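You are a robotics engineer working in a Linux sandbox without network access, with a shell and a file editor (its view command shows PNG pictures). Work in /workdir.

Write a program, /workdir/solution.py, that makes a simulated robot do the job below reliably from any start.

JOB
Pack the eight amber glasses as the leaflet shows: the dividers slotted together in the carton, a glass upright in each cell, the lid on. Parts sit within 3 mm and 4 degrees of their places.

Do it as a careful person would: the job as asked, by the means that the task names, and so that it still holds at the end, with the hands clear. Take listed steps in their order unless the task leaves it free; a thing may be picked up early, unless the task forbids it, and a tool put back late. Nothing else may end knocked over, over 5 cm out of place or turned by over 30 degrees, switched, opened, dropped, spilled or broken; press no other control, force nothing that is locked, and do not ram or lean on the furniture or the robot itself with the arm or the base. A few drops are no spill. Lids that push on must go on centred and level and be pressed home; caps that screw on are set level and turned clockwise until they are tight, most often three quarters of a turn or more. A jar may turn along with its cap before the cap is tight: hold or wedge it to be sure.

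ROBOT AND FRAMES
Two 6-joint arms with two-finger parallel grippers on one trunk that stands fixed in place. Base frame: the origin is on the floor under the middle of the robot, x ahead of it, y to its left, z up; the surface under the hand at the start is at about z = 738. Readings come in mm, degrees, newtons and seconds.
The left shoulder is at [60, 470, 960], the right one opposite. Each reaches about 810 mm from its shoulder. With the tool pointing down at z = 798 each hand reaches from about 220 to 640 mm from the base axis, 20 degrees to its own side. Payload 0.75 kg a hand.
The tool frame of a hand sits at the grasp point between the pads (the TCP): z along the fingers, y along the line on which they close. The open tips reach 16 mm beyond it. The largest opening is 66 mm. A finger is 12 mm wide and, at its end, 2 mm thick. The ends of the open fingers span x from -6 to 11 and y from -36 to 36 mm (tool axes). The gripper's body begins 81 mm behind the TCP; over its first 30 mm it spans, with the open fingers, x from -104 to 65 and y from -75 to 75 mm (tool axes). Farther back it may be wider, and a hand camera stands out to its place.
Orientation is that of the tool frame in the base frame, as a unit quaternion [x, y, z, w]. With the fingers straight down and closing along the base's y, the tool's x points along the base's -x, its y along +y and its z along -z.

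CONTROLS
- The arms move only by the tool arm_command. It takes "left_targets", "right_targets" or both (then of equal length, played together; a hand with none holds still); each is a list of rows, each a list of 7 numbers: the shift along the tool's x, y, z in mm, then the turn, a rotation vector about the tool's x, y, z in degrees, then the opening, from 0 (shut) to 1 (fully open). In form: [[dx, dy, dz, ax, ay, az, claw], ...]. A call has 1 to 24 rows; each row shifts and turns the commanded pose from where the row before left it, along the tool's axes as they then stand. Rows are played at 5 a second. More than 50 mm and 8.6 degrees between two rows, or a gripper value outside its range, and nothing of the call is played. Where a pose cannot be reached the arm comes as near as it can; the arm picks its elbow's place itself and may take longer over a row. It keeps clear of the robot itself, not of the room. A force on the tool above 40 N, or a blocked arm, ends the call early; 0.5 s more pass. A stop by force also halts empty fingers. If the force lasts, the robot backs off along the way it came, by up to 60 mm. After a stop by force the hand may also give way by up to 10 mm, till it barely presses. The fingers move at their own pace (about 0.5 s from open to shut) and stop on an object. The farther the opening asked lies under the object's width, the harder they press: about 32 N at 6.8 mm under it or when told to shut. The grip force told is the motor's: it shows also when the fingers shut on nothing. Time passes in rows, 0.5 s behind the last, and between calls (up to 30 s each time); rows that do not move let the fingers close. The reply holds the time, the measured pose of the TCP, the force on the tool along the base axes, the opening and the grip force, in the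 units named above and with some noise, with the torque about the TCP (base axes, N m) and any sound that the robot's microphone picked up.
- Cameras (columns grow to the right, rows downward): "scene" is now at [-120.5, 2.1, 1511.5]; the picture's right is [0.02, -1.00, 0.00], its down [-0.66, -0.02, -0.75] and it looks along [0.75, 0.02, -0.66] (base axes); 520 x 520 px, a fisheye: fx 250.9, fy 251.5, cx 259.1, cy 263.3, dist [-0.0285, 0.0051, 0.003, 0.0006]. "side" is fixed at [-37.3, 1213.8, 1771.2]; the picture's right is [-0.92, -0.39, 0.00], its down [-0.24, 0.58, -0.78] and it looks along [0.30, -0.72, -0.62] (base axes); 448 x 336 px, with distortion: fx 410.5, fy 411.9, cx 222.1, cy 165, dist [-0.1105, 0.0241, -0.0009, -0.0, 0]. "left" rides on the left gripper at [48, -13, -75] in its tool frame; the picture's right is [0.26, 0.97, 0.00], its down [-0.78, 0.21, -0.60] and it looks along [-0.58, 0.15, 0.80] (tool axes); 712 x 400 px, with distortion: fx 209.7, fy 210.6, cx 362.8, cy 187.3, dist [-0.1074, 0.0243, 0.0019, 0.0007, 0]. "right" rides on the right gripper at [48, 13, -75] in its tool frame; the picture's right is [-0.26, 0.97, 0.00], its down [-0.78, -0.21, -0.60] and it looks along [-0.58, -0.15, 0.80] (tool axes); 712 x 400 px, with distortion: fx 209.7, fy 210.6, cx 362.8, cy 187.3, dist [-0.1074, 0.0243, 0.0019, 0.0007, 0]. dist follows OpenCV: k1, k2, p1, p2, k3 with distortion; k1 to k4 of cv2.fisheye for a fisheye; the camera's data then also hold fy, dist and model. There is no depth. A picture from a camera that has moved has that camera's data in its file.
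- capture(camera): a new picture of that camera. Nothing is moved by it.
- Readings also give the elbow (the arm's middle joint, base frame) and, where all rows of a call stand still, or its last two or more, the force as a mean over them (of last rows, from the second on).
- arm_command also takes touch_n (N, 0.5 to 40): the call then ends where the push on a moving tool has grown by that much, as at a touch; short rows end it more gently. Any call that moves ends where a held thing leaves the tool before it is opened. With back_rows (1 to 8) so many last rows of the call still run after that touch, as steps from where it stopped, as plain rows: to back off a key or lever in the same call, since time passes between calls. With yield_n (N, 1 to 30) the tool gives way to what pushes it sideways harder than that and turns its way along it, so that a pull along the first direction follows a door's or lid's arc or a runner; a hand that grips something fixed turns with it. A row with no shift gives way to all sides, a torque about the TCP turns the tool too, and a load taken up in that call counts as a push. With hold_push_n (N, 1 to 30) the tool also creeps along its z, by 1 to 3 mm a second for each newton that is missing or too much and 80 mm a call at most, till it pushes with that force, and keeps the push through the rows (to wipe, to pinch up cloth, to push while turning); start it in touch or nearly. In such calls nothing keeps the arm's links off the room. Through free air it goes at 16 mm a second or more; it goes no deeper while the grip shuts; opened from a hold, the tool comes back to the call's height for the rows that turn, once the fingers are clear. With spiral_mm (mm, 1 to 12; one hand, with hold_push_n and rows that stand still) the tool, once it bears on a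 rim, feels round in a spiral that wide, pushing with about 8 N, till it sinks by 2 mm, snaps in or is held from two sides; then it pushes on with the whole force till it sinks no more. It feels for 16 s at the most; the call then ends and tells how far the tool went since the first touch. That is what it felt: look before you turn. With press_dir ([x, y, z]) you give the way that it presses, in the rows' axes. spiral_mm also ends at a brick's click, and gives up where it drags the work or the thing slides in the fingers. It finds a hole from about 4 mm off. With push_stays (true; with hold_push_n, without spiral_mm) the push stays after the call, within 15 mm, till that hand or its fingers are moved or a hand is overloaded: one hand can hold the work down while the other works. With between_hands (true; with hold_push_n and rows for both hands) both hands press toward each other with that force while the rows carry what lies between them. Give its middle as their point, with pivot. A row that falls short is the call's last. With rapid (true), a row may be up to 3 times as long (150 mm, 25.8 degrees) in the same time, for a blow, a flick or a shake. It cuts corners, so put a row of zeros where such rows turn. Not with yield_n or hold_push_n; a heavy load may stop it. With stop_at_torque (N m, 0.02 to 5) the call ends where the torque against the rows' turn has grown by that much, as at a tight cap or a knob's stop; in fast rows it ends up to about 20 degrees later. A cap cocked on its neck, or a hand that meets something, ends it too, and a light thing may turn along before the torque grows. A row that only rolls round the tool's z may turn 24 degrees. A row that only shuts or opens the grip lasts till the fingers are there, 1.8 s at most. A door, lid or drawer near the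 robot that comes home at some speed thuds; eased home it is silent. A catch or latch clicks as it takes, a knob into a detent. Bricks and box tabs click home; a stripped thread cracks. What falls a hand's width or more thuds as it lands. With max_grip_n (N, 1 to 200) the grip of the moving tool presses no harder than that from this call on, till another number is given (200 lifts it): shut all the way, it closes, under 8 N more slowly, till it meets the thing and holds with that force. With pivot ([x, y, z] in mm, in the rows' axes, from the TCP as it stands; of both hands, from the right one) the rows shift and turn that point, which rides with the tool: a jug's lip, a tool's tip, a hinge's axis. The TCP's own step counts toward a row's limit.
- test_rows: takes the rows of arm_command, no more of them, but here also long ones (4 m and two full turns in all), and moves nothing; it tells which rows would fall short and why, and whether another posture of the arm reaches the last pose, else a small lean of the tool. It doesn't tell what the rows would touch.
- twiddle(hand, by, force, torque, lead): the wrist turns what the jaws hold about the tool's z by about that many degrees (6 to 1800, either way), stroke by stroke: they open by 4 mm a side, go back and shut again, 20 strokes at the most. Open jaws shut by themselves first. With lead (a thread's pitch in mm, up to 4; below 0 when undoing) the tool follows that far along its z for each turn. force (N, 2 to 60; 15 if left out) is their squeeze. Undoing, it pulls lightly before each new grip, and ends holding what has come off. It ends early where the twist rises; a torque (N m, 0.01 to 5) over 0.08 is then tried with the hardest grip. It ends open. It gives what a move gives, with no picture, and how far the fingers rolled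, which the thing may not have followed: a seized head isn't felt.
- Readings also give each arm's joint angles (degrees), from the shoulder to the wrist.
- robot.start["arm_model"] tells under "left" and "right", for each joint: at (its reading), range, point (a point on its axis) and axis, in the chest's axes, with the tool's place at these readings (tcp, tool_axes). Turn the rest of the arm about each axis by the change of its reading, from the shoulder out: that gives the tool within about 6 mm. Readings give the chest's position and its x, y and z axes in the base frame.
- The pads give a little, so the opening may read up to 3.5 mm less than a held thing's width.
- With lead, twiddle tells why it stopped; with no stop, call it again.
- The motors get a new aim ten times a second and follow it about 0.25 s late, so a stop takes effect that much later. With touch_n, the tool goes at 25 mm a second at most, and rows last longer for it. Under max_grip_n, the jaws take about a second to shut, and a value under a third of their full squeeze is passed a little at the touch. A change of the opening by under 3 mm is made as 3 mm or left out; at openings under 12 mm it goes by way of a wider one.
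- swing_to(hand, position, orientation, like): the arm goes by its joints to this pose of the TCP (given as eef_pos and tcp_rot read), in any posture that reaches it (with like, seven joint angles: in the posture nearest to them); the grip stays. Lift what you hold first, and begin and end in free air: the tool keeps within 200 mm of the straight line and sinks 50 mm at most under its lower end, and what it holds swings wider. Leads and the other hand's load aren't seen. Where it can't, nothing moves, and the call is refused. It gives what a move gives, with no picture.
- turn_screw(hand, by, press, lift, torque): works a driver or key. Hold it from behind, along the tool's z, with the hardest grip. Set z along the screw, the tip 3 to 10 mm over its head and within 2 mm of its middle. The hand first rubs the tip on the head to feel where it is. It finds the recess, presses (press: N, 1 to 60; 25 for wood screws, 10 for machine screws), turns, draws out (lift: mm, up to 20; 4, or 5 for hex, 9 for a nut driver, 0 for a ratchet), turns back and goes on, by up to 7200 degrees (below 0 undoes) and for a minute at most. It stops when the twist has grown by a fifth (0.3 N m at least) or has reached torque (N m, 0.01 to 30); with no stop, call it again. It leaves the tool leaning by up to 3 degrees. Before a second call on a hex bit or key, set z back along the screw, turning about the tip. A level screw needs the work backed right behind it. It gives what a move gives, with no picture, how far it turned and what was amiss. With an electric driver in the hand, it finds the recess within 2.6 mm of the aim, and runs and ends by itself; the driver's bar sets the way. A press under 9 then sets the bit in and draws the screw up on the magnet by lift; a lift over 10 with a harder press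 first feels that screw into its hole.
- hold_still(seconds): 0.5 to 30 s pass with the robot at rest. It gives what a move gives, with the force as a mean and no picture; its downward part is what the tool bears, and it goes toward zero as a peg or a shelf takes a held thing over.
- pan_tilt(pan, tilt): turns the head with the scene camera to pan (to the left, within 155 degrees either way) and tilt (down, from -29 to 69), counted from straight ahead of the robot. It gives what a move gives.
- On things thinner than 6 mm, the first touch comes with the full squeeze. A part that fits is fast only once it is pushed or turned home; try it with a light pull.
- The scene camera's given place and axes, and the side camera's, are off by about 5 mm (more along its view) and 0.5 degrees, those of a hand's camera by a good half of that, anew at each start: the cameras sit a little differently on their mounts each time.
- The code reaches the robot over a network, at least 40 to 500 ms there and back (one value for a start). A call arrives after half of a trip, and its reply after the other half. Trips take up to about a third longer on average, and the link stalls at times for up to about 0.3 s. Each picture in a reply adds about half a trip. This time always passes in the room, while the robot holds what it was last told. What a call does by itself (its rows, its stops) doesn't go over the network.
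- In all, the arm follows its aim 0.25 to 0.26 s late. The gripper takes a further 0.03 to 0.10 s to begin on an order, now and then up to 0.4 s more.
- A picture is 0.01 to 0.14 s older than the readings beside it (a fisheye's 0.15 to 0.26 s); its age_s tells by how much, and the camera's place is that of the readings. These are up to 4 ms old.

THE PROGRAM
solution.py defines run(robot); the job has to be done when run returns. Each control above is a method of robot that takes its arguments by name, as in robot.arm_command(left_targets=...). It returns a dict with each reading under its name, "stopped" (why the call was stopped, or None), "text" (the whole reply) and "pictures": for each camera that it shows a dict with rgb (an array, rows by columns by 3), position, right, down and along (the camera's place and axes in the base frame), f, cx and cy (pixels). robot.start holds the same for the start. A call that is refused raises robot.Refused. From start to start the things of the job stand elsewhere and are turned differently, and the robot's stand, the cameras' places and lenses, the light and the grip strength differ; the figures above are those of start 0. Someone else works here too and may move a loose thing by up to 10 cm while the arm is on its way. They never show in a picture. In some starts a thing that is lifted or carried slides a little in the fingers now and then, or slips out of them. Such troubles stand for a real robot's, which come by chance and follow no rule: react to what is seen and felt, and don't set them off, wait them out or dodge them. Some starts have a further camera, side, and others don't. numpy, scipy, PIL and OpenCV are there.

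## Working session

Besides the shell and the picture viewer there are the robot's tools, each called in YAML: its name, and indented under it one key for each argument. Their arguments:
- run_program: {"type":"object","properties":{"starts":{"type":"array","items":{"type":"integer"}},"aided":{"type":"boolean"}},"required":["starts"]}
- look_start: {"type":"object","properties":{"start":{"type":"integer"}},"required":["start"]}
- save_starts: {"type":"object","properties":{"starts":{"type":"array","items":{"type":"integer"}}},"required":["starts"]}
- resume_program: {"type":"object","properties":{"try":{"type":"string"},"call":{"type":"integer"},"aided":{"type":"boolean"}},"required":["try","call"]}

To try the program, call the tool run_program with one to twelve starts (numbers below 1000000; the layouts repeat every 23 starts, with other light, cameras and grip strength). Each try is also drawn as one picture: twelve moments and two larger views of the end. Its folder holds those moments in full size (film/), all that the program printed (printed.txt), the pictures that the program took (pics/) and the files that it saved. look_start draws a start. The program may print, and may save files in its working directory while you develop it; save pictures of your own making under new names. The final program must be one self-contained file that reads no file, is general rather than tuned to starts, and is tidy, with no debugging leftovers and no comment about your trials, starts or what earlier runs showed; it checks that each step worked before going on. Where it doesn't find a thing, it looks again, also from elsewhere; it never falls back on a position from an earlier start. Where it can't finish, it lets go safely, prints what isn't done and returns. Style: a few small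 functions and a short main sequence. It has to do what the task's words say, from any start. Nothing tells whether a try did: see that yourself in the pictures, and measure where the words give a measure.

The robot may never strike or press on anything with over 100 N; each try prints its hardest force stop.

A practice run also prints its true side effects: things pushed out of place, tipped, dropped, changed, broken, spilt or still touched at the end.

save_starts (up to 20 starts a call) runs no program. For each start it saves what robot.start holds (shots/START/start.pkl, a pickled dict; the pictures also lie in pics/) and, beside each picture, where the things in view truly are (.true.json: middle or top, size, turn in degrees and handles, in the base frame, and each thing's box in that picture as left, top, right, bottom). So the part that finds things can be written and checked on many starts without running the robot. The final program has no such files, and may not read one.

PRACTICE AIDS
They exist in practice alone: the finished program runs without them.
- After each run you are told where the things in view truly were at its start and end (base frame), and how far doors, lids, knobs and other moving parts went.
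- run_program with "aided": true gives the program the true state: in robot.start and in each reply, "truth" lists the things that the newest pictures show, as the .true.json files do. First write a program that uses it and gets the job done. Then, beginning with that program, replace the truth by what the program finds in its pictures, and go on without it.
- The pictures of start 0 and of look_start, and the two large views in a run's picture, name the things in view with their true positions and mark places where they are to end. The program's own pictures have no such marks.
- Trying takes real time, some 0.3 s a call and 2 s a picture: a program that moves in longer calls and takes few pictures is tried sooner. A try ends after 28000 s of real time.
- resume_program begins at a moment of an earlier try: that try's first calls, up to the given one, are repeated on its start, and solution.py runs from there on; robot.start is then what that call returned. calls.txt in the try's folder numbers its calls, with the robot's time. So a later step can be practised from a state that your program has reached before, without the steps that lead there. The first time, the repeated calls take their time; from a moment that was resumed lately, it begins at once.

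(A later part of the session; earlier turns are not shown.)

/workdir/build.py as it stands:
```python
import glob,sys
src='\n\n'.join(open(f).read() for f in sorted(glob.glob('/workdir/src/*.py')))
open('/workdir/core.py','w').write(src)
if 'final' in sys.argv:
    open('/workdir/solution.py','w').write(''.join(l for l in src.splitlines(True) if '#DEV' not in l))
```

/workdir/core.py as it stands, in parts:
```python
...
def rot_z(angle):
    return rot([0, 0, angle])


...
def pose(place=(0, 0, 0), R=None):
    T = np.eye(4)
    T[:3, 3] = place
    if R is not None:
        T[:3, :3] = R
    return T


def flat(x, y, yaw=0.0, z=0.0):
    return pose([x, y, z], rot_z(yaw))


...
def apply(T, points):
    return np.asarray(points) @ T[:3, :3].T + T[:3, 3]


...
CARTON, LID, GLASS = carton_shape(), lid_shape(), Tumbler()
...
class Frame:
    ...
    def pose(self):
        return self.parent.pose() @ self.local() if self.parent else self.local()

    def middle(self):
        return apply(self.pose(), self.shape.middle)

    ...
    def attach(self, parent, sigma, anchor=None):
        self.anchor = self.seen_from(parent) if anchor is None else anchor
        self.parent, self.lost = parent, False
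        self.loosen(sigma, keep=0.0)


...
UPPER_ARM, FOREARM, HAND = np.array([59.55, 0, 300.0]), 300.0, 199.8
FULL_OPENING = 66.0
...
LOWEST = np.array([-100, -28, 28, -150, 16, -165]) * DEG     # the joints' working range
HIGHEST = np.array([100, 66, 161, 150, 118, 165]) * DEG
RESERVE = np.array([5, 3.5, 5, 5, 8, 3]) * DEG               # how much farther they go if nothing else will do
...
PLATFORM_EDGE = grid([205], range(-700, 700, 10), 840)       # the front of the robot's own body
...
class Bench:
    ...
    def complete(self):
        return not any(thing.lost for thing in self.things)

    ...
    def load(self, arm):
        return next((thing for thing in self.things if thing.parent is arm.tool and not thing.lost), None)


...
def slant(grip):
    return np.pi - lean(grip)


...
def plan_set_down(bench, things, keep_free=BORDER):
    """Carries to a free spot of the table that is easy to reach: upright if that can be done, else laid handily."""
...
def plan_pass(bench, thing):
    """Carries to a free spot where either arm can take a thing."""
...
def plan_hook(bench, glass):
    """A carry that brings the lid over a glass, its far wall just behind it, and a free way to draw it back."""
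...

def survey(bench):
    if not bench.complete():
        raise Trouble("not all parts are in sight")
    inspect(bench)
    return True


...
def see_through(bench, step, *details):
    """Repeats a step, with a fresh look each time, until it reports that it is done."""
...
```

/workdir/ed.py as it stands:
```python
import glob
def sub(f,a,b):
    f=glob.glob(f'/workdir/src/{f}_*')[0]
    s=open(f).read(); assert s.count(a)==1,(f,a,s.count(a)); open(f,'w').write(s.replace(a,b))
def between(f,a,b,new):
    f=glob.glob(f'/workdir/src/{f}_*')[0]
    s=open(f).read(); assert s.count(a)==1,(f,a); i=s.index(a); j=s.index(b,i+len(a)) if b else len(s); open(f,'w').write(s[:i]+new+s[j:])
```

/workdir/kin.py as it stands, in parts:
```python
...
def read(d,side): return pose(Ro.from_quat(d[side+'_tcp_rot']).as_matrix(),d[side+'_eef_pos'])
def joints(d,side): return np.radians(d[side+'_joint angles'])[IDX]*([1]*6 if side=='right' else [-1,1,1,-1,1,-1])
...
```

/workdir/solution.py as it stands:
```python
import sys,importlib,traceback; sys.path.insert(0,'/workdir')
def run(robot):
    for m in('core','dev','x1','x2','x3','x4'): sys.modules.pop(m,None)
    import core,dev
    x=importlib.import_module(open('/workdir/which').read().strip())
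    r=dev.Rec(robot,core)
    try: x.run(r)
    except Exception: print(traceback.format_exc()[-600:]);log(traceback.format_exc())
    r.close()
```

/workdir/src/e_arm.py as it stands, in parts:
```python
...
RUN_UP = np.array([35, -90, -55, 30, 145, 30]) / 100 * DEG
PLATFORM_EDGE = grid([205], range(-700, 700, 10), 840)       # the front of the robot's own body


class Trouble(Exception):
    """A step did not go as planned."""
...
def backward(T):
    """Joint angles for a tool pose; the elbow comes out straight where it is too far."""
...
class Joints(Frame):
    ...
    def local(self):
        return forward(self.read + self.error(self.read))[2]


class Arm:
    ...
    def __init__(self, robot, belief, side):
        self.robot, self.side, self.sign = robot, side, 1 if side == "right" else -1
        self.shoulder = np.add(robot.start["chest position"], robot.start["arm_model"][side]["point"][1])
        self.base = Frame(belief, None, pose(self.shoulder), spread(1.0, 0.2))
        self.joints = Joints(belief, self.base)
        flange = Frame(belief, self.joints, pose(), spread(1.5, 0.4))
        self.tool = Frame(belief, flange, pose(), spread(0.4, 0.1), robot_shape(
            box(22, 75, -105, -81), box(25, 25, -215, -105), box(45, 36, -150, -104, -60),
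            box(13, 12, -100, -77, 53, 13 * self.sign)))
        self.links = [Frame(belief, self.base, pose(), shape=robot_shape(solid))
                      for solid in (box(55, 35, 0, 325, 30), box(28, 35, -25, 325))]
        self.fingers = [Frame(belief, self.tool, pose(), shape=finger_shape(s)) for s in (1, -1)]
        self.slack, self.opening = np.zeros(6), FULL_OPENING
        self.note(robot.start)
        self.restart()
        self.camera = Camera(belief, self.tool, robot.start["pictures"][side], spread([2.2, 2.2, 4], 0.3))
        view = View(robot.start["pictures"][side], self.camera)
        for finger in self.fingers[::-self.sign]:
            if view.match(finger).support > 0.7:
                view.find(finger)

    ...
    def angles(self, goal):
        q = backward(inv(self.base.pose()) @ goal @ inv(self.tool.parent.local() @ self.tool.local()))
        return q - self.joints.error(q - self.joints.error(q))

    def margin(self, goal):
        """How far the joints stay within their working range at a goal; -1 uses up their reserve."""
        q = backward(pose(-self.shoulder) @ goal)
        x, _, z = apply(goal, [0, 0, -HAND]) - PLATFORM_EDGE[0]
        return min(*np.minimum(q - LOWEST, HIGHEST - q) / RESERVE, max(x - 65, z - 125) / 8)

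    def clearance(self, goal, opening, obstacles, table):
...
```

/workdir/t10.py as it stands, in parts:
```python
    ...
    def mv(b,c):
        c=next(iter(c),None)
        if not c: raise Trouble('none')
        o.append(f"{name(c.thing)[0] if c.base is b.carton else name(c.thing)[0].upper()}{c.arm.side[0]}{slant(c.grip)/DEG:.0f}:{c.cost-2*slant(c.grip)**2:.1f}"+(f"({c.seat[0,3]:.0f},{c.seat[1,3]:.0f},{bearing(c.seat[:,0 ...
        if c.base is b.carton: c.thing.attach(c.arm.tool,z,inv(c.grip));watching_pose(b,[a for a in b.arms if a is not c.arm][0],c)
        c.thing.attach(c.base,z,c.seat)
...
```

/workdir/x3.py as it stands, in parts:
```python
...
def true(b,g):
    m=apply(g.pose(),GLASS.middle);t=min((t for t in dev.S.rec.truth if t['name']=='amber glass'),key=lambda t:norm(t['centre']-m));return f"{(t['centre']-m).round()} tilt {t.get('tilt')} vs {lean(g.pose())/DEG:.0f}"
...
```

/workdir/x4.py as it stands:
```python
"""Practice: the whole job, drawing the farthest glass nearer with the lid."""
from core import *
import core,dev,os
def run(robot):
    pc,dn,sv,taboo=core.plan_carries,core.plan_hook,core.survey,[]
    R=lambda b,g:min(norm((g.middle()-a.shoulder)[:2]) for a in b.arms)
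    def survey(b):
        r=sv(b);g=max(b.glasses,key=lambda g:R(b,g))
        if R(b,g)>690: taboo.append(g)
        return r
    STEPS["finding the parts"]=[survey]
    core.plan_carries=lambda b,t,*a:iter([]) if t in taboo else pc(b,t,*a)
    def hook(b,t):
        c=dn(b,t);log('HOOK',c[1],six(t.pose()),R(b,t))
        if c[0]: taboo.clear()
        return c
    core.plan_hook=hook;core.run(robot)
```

View /workdir/v/a.png

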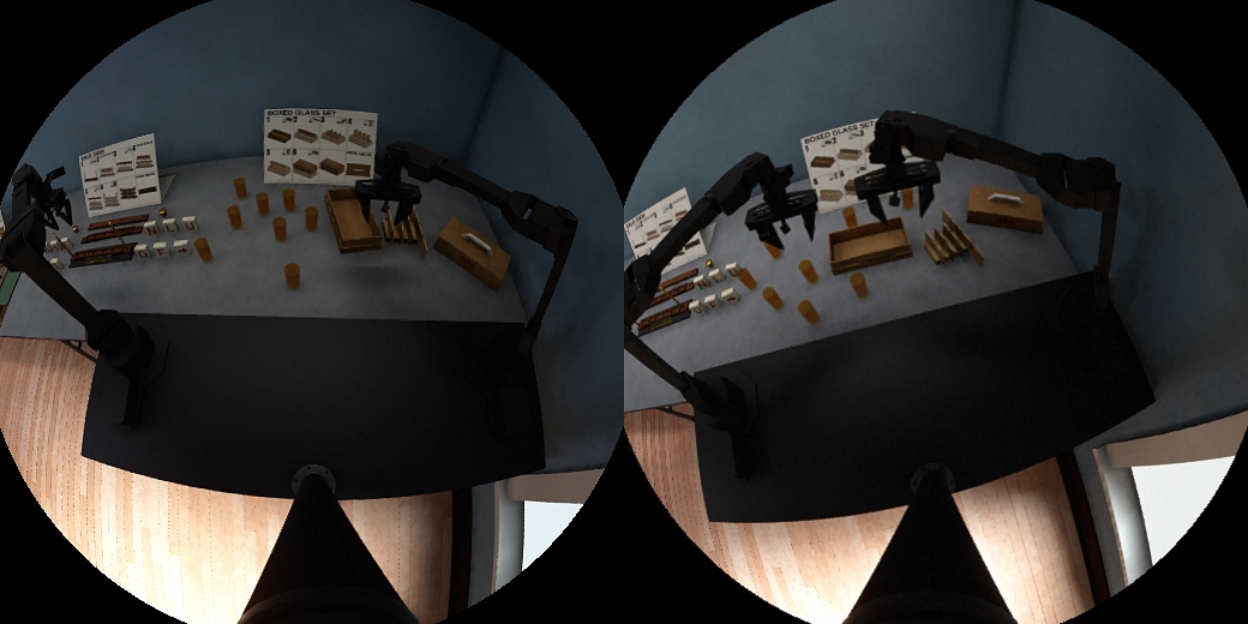

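```bash
cd /workdir; export OPENBLAS_NUM_THREADS=1; cat t10.py; ls shots | tr '\n' ' '; ls shots/3/pics; python3 - <<'E'
import json,glob,numpy as np
for s in range(23):
    T={}
    for f in glob.glob(f'/workdir/shots/{s}/pics/*.true.json'):
        j=json.load(open(f));j=j if isinstance(j,list) else j.get('things',j)
        for t in j: T[t['name']]=t
    a,l=T.get('arrow block'),T['carton lid'];y=np.radians(l['yaw'])
    ymin=l['centre'][1]-127*abs(np.sin(y))-67*abs(np.cos(y))
    if a:
        r=np.radians(a['yaw']+86);n=np.array([-np.sin(r),np.cos(r)])
        lim=lambda x:(n@a['centre'][:2]-1146-n[0]*x)/n[1]
        print(s,l['centre'][:2],l['yaw'],'ymin',round(ymin),'wrist limit',round(lim(317)),round(lim(l['centre'][0])),'room',a['yaw']+86)
E
```

```text
"""Plans all layouts from the truth."""
from t4 import *
import os,json,builtins,core,dev
dev.S.core=core
for s in map(int,sys.argv[1:]) if sys.argv[1:] else range(23):
    r=R();r.pan_tilt=lambda **k:0;r.start=pickle.load(open(f'shots/{s}/start.pkl','rb'));b=Bench(r);T={}
    import glob
    for f in glob.glob(f'shots/{s}/pics/*.true.json'):
        d=json.load(open(f))
        for t in (d if isinstance(d,list) else d['things']): T[t['name'],tuple(t['centre'])]=t
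    of=lambda n:[flat(*t['centre'][:2],t['yaw']*DEG) for t in T.values() if t['name']==n]
    z=spread(0,0);b.carton.attach(b.table,z,of('glassware carton')[0]);b.lid.attach(b.table,z,of('carton lid')[0]);b.rack.attach(b.table,z,of('long divider')[0]@flat(0,48))
    for g,P in zip(b.glasses,of('amber glass')): g.attach(b.table,z,P)
    o=[];t0=time.time()
    def mv(b,c):
        c=next(iter(c),None)
        if not c: raise Trouble('none')
        o.append(f"{name(c.thing)[0] if c.base is b.carton else name(c.thing)[0].upper()}{c.arm.side[0]}{slant(c.grip)/DEG:.0f}:{c.cost-2*slant(c.grip)**2:.1f}"+(f"({c.seat[0,3]:.0f},{c.seat[1,3]:.0f},{bearing(c.seat[:,0])/DEG:.0f})" if c.thing is b.carton else ''))
        if c.base is b.carton: c.thing.attach(c.arm.tool,z,inv(c.grip));watching_pose(b,[a for a in b.arms if a is not c.arm][0],c)
        c.thing.attach(c.base,z,c.seat)
    core.move_part=mv;b.review=lambda:0;core.recover=core.inspect=lambda b:0;builtins.log=lambda *a:0;r.Refused=KeyError;b.table.anchor=pose([0,0,[t for t in T.values() if t['name']=='glassware carton'][0]['centre'][2]-30])
    try:
        S=list(STEPS.values())
        for st in S[1:4]: see_through(b,*st)
        if os.environ.get('LY'):
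            o.clear();[setattr(h,"lost",True) for h in b.glasses];rng=np.random.default_rng(s);g=b.glasses[0]
            for k in range(3):
                while True:
                    p=rng.uniform([260,-250],[740,430]);g.attach(b.table,z,flat(*p,rng.uniform(0,6.3))@(UPTURNED if rng.random()<.1 else ON_ITS_SIDE))
                    if GLASS.distance(apply(inv(g.pose()),b.obstacles(g))).min()>2: break
                a=min(b.arms,key=lambda a:norm(a.shoulder[:2]-p));o.append(f"| r{norm(a.shoulder[:2]-p):.0f} "+('up' if lean(g.pose())>3 else f"a{wrap(bearing(g.pose()[:,2])-bearing(p-a.shoulder[:2]))/DEG:.0f}"))
                try:
                    for i in range(4):
                        if lying(g): mv(b,plan_set_down(b,[g]))
                except Trouble: o.append('FAIL')
        else:
            for st in S[4:]: see_through(b,*st)
    except Trouble as e: o.append('FAIL')
    print(s,f'{time.time()-t0:.0f}s',*o)
0 1 10 11 12 13 14 15 16 17 18 19 2 20 21 22 23 24 25 3 4 5 6 7 8 9 000_left.json
000_left.png
000_left.true.json
000_right.json
000_right.png
000_right.true.json
000_scene.json
000_scene.png
000_scene.true.json
000_side.json
000_side.png
000_side.true.json
1 [687.0, -497.0] -2.0 ymin -568 wrist limit -791 -765 room 4.0
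3 [539.0, -564.0] -82.0 ymin -699 wrist limit -719 -743 room -6.0
4 [606.0, -359.0] 32.0 ymin -483 wrist limit -631 -596 room 7.0
6 [529.0, -468.0] -153.0 ymin -585 wrist limit -659 -655 room 1.0
8 [576.0, -407.0] 174.0 ymin -487 wrist limit -629 -647 room -4.0
9 [468.0, -527.0] 52.0 ymin -668 wrist limit -709 -702 room 3.0
10 [619.0, -503.0] -158.0 ymin -613 wrist limit -723 -718 room 1.0
11 [487.0, -571.0] -76.0 ymin -710 wrist limit -763 -742 room 7.0
12 [530.0, -575.0] 162.0 ymin -678 wrist limit -784 -777 room 2.0
13 [527.0, -467.0] 66.0 ymin -610 wrist limit -633 -633 room 0.0
14 [628.0, -368.0] -12.0 ymin -460 wrist limit -619 -630 room -2.0
15 [545.0, -524.0] -163.0 ymin -625 wrist limit -786 -762 room 6.0
16 [469.0, -457.0] 5.0 ymin -535 wrist limit -705 -689 room 6.0
17 [539.0, -432.0] -34.0 ymin -559 wrist limit -697 -701 room -1.0
18 [599.0, -496.0] 174.0 ymin -576 wrist limit -692 -683 room 2.0
19 [667.0, -522.0] 28.0 ymin -641 wrist limit -727 -727 room 0.0
20 [628.0, -493.0] 26.0 ymin -609 wrist limit -667 -657 room 2.0
21 [610.0, -477.0] 175.0 ymin -555 wrist limit -705 -669 room 7.0
22 [566.0, -569.0] -8.0 ymin -653 wrist limit -817 -822 room -1.0
```

```bash
cd /workdir; export OPENBLAS_NUM_THREADS=1; cat > /tmp/e.py <<'E'
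from ed import *
sub('e','''        self.slack, self.opening = np.zeros(6), FULL_OPENING
''','''        self.slack, self.opening, self.rightmost = np.zeros(6), FULL_OPENING, RIGHT_SIDE
''')
sub('e','''# the front of the robot's own body
''','''# the front of the robot's own body
RIGHT_SIDE = -560.0                                          # and its side, beyond which a wall may stand
''')
sub('e','''        """How far the joints stay within their working range at a goal; -1 uses up their reserve."""
        q = backward(pose(-self.shoulder) @ goal)
        x, _, z = apply(goal, [0, 0, -HAND]) - PLATFORM_EDGE[0]
        return min(*np.minimum(q - LOWEST, HIGHEST - q) / RESERVE, max(x - 65, z - 125) / 8)
''','''        """How far the joints and the wrist stay within their working range at a goal; -1 uses up their reserve."""
        q, wrist = backward(pose(-self.shoulder) @ goal), apply(goal, [0, 0, -HAND])
        ahead, _, above = wrist - PLATFORM_EDGE[0]
        room = min(max(ahead - 65, above - 125), wrist[1] - self.rightmost)
        return min(*np.minimum(q - LOWEST, HIGHEST - q) / RESERVE, room / 8)
''')
sub('i','''def survey(bench):
    if not bench.complete():
        raise Trouble("not all parts are in sight")
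''','''def survey(bench):
    """Makes sure of all parts. As far to the right as the lid lies, there is no wall."""
    if not bench.complete():
        raise Trouble("not all parts are in sight")
    bench.arms[0].rightmost = min(RIGHT_SIDE, apply(bench.lid.pose(), LID.vertices)[:, 1].min() + 15)
''')
E
python3 - < /tmp/e.py; python3 build.py; sed -i 's/for st in S\[1:4\]/b.complete=lambda:True\n        for st in S[:4]/' t10.py; (python3 t10.py $(seq 0 11) > /tmp/a.txt &  python3 t10.py $(seq 12 22) > /tmp/b.txt; wait); cat /tmp/a.txt /tmp/b.txt
```

```text
0 21s Gl0:0.8 Cr0:0.9(315,-60,90) lr0:1.3 sr10:2.4 sr10:2.4 sr10:1.8 gl36:1.8 gl20:1.5 gl10:1.3 gl0:1.3 gl28:1.7 gl36:2.1 gl0:1.4 gl0:1.4 lr0:0.9
1 14s lr0:1.3 sr10:2.3 sr15:2.3 sr15:1.7 gr44:2.0 gl44:2.1 gl44:2.2 gl44:2.4 gr44:2.5 gl28:1.8 gl28:2.0 gr20:2.1 lr20:1.0
2 15s lr0:1.4 sr10:2.2 sr10:2.2 sr10:1.7 gl44:2.0 gl36:1.7 gl28:1.6 gl20:1.7 gr36:2.0 gr10:1.6 gl20:1.7 gl10:1.6 lr0:1.0
3 21s Gl28:1.3 Cr15:1.1(315,-60,-90) lr0:1.3 sr10:2.4 sr10:2.4 sr10:1.8 gl36:1.8 gl20:1.5 gl10:1.3 gr36:2.1 gl28:2.1 gr36:2.5 gl0:1.4 Gl55:2.1 gl0:1.3 lr0:1.0
4 20s Gl0:0.8 Cl15:1.0(315,-60,-90) lr0:1.3 sr10:2.3 sr10:2.3 sr10:1.8 gl36:1.7 gl20:1.5 gl10:1.3 gl0:1.3 gl28:1.7 gl10:1.8 gl0:1.4 gl0:1.4 lr5:0.9
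5 16s Cr0:0.9(375,-120,0) lr0:1.4 sr10:2.3 sr10:2.2 sr10:1.7 gl50:2.2 gl44:2.0 gl36:1.8 gl44:2.4 gl36:1.8 gr10:1.3 gr10:1.4 gl10:1.8 lr0:1.0
6 21s Gl10:0.9 Cl0:1.1(315,-45,-90) lr0:1.3 sr10:2.3 sr10:2.3 sr15:1.7 gl44:2.0 gl28:1.6 gl10:1.3 gl10:1.3 gr36:2.2 gl10:1.6 gl0:1.4 gl0:1.4 lr0:0.9
7 13s lr5:1.5 sr10:2.2 sr10:2.2 sr10:1.6 gr36:2.1 gl44:2.1 gl28:1.7 gl20:1.4 gr44:3.6 gl44:2.5 gl28:1.9 gl10:1.6 lr0:0.9
8 14s Cr0:0.9(315,-60,90) lr0:1.3 sr10:2.3 sr10:2.3 sr10:1.7 gl36:1.8 gl20:1.5 gl10:1.3 gl0:1.3 gl28:1.9 gl20:1.5 gl0:1.4 gl0:1.4 lr0:0.9
9 15s Cr0:1.0(315,-105,-90) lr0:1.3 sr10:2.3 sr10:2.3 sr10:1.7 gl44:2.1 gl36:1.8 gl28:1.6 gl10:1.3 gl36:2.1 gl28:1.8 gl10:1.5 gl0:1.4 lr0:1.0
10 15s Cr0:0.9(315,-60,90) lr0:1.3 sr10:2.3 sr10:2.3 sr10:1.7 gl36:1.7 gl20:1.5 gl44:2.1 gl10:1.3 gl28:1.7 gr36:2.3 gl0:1.4 gl0:1.3 lr5:0.9
11 17s Cl15:0.9(315,-60,90) lr0:1.3 sr10:2.3 sr10:2.3 sr10:1.7 gl36:1.9 gl20:1.5 gl10:1.3 gr36:2.0 gl28:1.9 gr10:1.5 gl0:1.4 gl0:1.4 lr0:1.0
12 23s Gl20:1.1 Cr0:0.8(375,-90,-120) lr0:1.3 sr10:2.5 sr10:2.5 sr10:1.9 gl44:1.9 gl36:1.9 gl28:1.7 gr10:1.4 gl28:1.9 gl20:1.6 gl10:1.6 gl10:1.6 lr0:0.8
13 16s Cr0:1.0(390,-60,-165) lr0:1.3 sr10:2.3 sr10:2.3 sr15:1.7 gl36:1.6 gl28:1.7 gl28:1.8 gr10:1.6 gl20:1.7 gr28:2.0 gl10:1.6 gl10:1.6 lr0:1.0
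14 17s Cl15:1.0(315,-90,90) lr10:1.6 sr15:2.5 sr20:2.7 sr25:2.2 gl44:2.4 gl28:1.6 gl10:1.5 gl0:1.3 gl36:2.3 gl20:2.0 gl10:1.5 gl0:1.4 lr5:1.0
15 31s Gl10:0.9 Gr10:0.8 Cr0:0.9(315,-60,90) lr0:1.3 sr15:2.3 sr10:2.3 sr15:1.6 gl36:1.8 gl20:1.5 gl10:1.3 gr10:1.3 gl28:1.7 gl20:1.6 gl0:1.4 gl0:1.4 lr0:0.9
16 15s Cr0:0.9(315,-60,90) lr0:1.3 sr10:2.3 sr10:2.3 sr10:1.9 gl36:1.8 gl20:1.4 gl10:1.3 gr28:1.7 gl28:2.0 gl10:1.8 gl0:1.4 Gr50:1.5 gl0:1.3 lr0:0.9
17 15s Cr0:1.0(315,-60,90) lr0:1.3 sr10:2.3 sr10:2.3 sr10:1.7 gl36:1.6 gl20:1.5 gl10:1.3 gl0:1.3 gl28:1.7 gl20:1.6 gl0:1.4 gl0:1.4 lr0:0.9
18 12s lr0:1.3 sr10:2.3 sr10:2.3 sr15:1.6 gl44:2.0 gl36:1.7 gr50:2.8 gl28:1.9 gl28:1.7 gl20:1.6 gl20:1.6 gl20:2.0 lr0:0.9
19 16s Cr0:0.9(315,-90,-90) lr0:1.4 sr10:2.4 sr10:2.4 sr10:1.8 gl44:2.1 gl28:1.6 gl10:1.5 gl10:1.3 gl36:2.2 gl20:1.8 gl10:1.4 gl0:1.4 lr15:1.2
20 15s Cr0:1.0(375,-90,-180) lr0:1.4 sr15:2.2 sr10:2.3 sr15:1.6 gl44:1.9 gl36:1.8 gl28:1.6 gl20:1.7 gr36:2.0 gr10:1.3 gl10:1.6 gl10:1.6 lr5:1.0
21 14s Cl0:0.9(315,-60,-90) lr0:1.3 sr10:2.3 sr10:2.3 sr10:1.7 gl36:1.7 gl28:1.6 gl20:1.5 gl0:1.3 gl28:1.7 gl10:1.8 gl0:1.4 gr28:2.4 lr0:0.9
22 24s Gl28:1.3 Cr0:1.0(375,-90,0) lr0:1.4 sr10:2.2 sr10:2.2 sr10:1.6 gl50:2.2 gl36:1.7 gl28:1.6 gl20:1.7 gr36:2.0 gr10:1.3 gl10:1.5 gl10:1.6 lr0:0.9
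```

```bash
cd /workdir; export OPENBLAS_NUM_THREADS=1; python3 - <<'E'
s=open('t10.py').read()
a=s.index("        if os.environ.get('LY')");b=s.index("    except Trouble as e")
s=s[:a]+'''        Rr=lambda p:min(norm(p[:2]-a.shoulder[:2]) for a in b.arms)
        g=max(b.glasses,key=lambda g:Rr(g.middle()));p=max((g.middle()+100*rot_z(a)[:,0] for a in np.arange(0,6.3,.3)),key=lambda p:-abs(Rr(p)-790))
        if Rr(p)<765: continue
        g.attach(b.table,z,flat(*p[:2]));o.clear();o.append(f'{p[:2].round()} r{Rr(p):.0f}')
        def dn(b,g):
            c,pull=plan_hook(b,g)
            if c:
                o.append(f'HOOK{c.arm.side[0]}{slant(c.grip)/DEG:.0f}:{c.cost:.1f}{pull[:2].round()}');g.attach(b.table,z,pose(.8*pull)@g.local());c.arm.joints.read=c.arm.angles(pose(.8*pull)@b.table.pose()@c.seat@c.grip);b.lid.attach(c.arm.tool,z,inv(c.grip))
            mv(b,plan_set_down(b,[b.lid]) if c else plan_pass(b,b.lid))
        core.draw_near=dn;core.print=lambda *a:0
        for st in S[4:]: see_through(b,*st)
'''+s[b:].replace('*o)','*[x for x in o if x[0]!="g"])')
open('t45.py','w').write(s)
E
(python3 t45.py $(seq 0 11) > /tmp/a.txt 2>&1 &  python3 t45.py $(seq 12 22) > /tmp/b.txt 2>&1; wait); cat /tmp/a.txt /tmp/b.txt
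```

```text
0 26s [841. 342.] r791 Lr25:1.5 HOOKl40:2.1[-110.   -0.] Ll40:1.0 ll10:1.1
1 13s [743. -79.] r787 HOOKr40:2.5[-84. -71.] Lr40:0.6 lr30:1.3
2 14s [702. -20.] r784 HOOKr45:2.9[-55. -95.] Lr45:0.6 lr45:1.6
3 23s [746.  81.] r788 Lr25:1.3 HOOKl35:1.9[-95.  55.] Ll35:0.9 ll10:1.1
4 21s [698.  10.] r787 HOOKr40:2.5[-84. -71.] Lr40:0.6 lr40:1.6
5 23s [740.  77.] r785 Lr10:1.1 HOOKl35:2.1[-95.  55.] Ll35:1.0 lr45:1.7
6 26s [716.  33.] r788 HOOKr50:3.5[-95. -55.] Lr50:0.6 Gr50:1.4 lr50:1.8
8 16s [730.  71.] r780 Lr25:1.1 HOOKl35:1.8[-95.  55.] Ll35:0.9 ll10:1.1
9 17s [728.  50.] r789 HOOKr55:3.9[-84. -71.] Lr55:0.9 Gr55:2.2 ll20:1.3
10 17s [734.  75.] r781 Lr25:1.1 HOOKl35:1.8[-95.  55.] Ll35:0.9 ll10:1.1
11 14s [699. -14.] r785 HOOKr35:2.2[-84. -71.] Lr35:0.5 lr35:1.4
12 25s [752.  68.] r800 Lr45:9.1 HOOKl40:2.4[-95.  55.] Ll40:1.0 ll45:2.0
13 14s [695.  -0.] r791 HOOKr45:3.0[-55. -95.] Lr45:0.6 lr45:1.6
16 17s [ 797. -177.] r793 Lr20:1.5 HOOKr40:2.1[-103.  -38.] Lr40:0.6 lr40:1.6
17 15s [780. 183.] r775 Gl64:6.9 lr0:0.9
18 12s [ 772. -128.] r790 HOOKr35:6.4[-95. -55.] Lr35:0.5 lr30:1.3
19 22s [838. 355.] r786 Lr25:1.1 HOOKl40:2.2[-108.  -19.] Ll40:1.0 ll15:1.3
20 15s [710.  19.] r791 HOOKr50:3.8[-55. -95.] Lr50:0.7 lr45:1.7
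21 13s [719. -58.] r777 HOOKr35:4.5[-95. -55.] Lr35:0.5 lr35:1.4
22 24s [708.   7.] r796 Lr25:1.2 HOOKl40:2.5[-84.  71.] Ll40:1.1 lr45:1.7
```

```bash
cd /workdir; export OPENBLAS_NUM_THREADS=1; sed -i "s/            if c:\$/            if c:\n                o.append(f'w{apply(b.lid.pose()@c.grip,[0,0,-HAND]).round()} {c.arm.rightmost:.0f}')/" t45.py; python3 t45.py 9 13 6 2
```

```text
9 17s [728.  50.] r789 w[ 575. -390.  939.] -654 HOOKr55:3.9[-84. -71.] Lr55:0.9 Gr55:2.2 ll20:1.3
13 14s [695.  -0.] r791 w[ 588. -330.  975.] -596 HOOKr45:3.0[-55. -95.] Lr45:0.6 lr45:1.6
6 26s [716.  33.] r788 w[ 384. -542.  967.] -571 HOOKr50:3.5[-95. -55.] Lr50:0.6 Gr50:1.4 lr50:1.8
2 14s [702. -20.] r784 w[ 453. -409.  971.] -645 HOOKr45:2.9[-55. -95.] Lr45:0.6 lr45:1.6
```

```bash
cd /workdir; sed -i 's/R(b,g)>690/R(b,g)>670/' x4.py; cat which; cat solution.py | head -30
```

```text
x4
import sys,importlib,traceback; sys.path.insert(0,'/workdir')
def run(robot):
    for m in('core','dev','x1','x2','x3','x4'): sys.modules.pop(m,None)
    import core,dev
    x=importlib.import_module(open('/workdir/which').read().strip())
    r=dev.Rec(robot,core)
    try: x.run(r)
    except Exception: print(traceback.format_exc()[-600:]);log(traceback.format_exc())
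    r.close()
```

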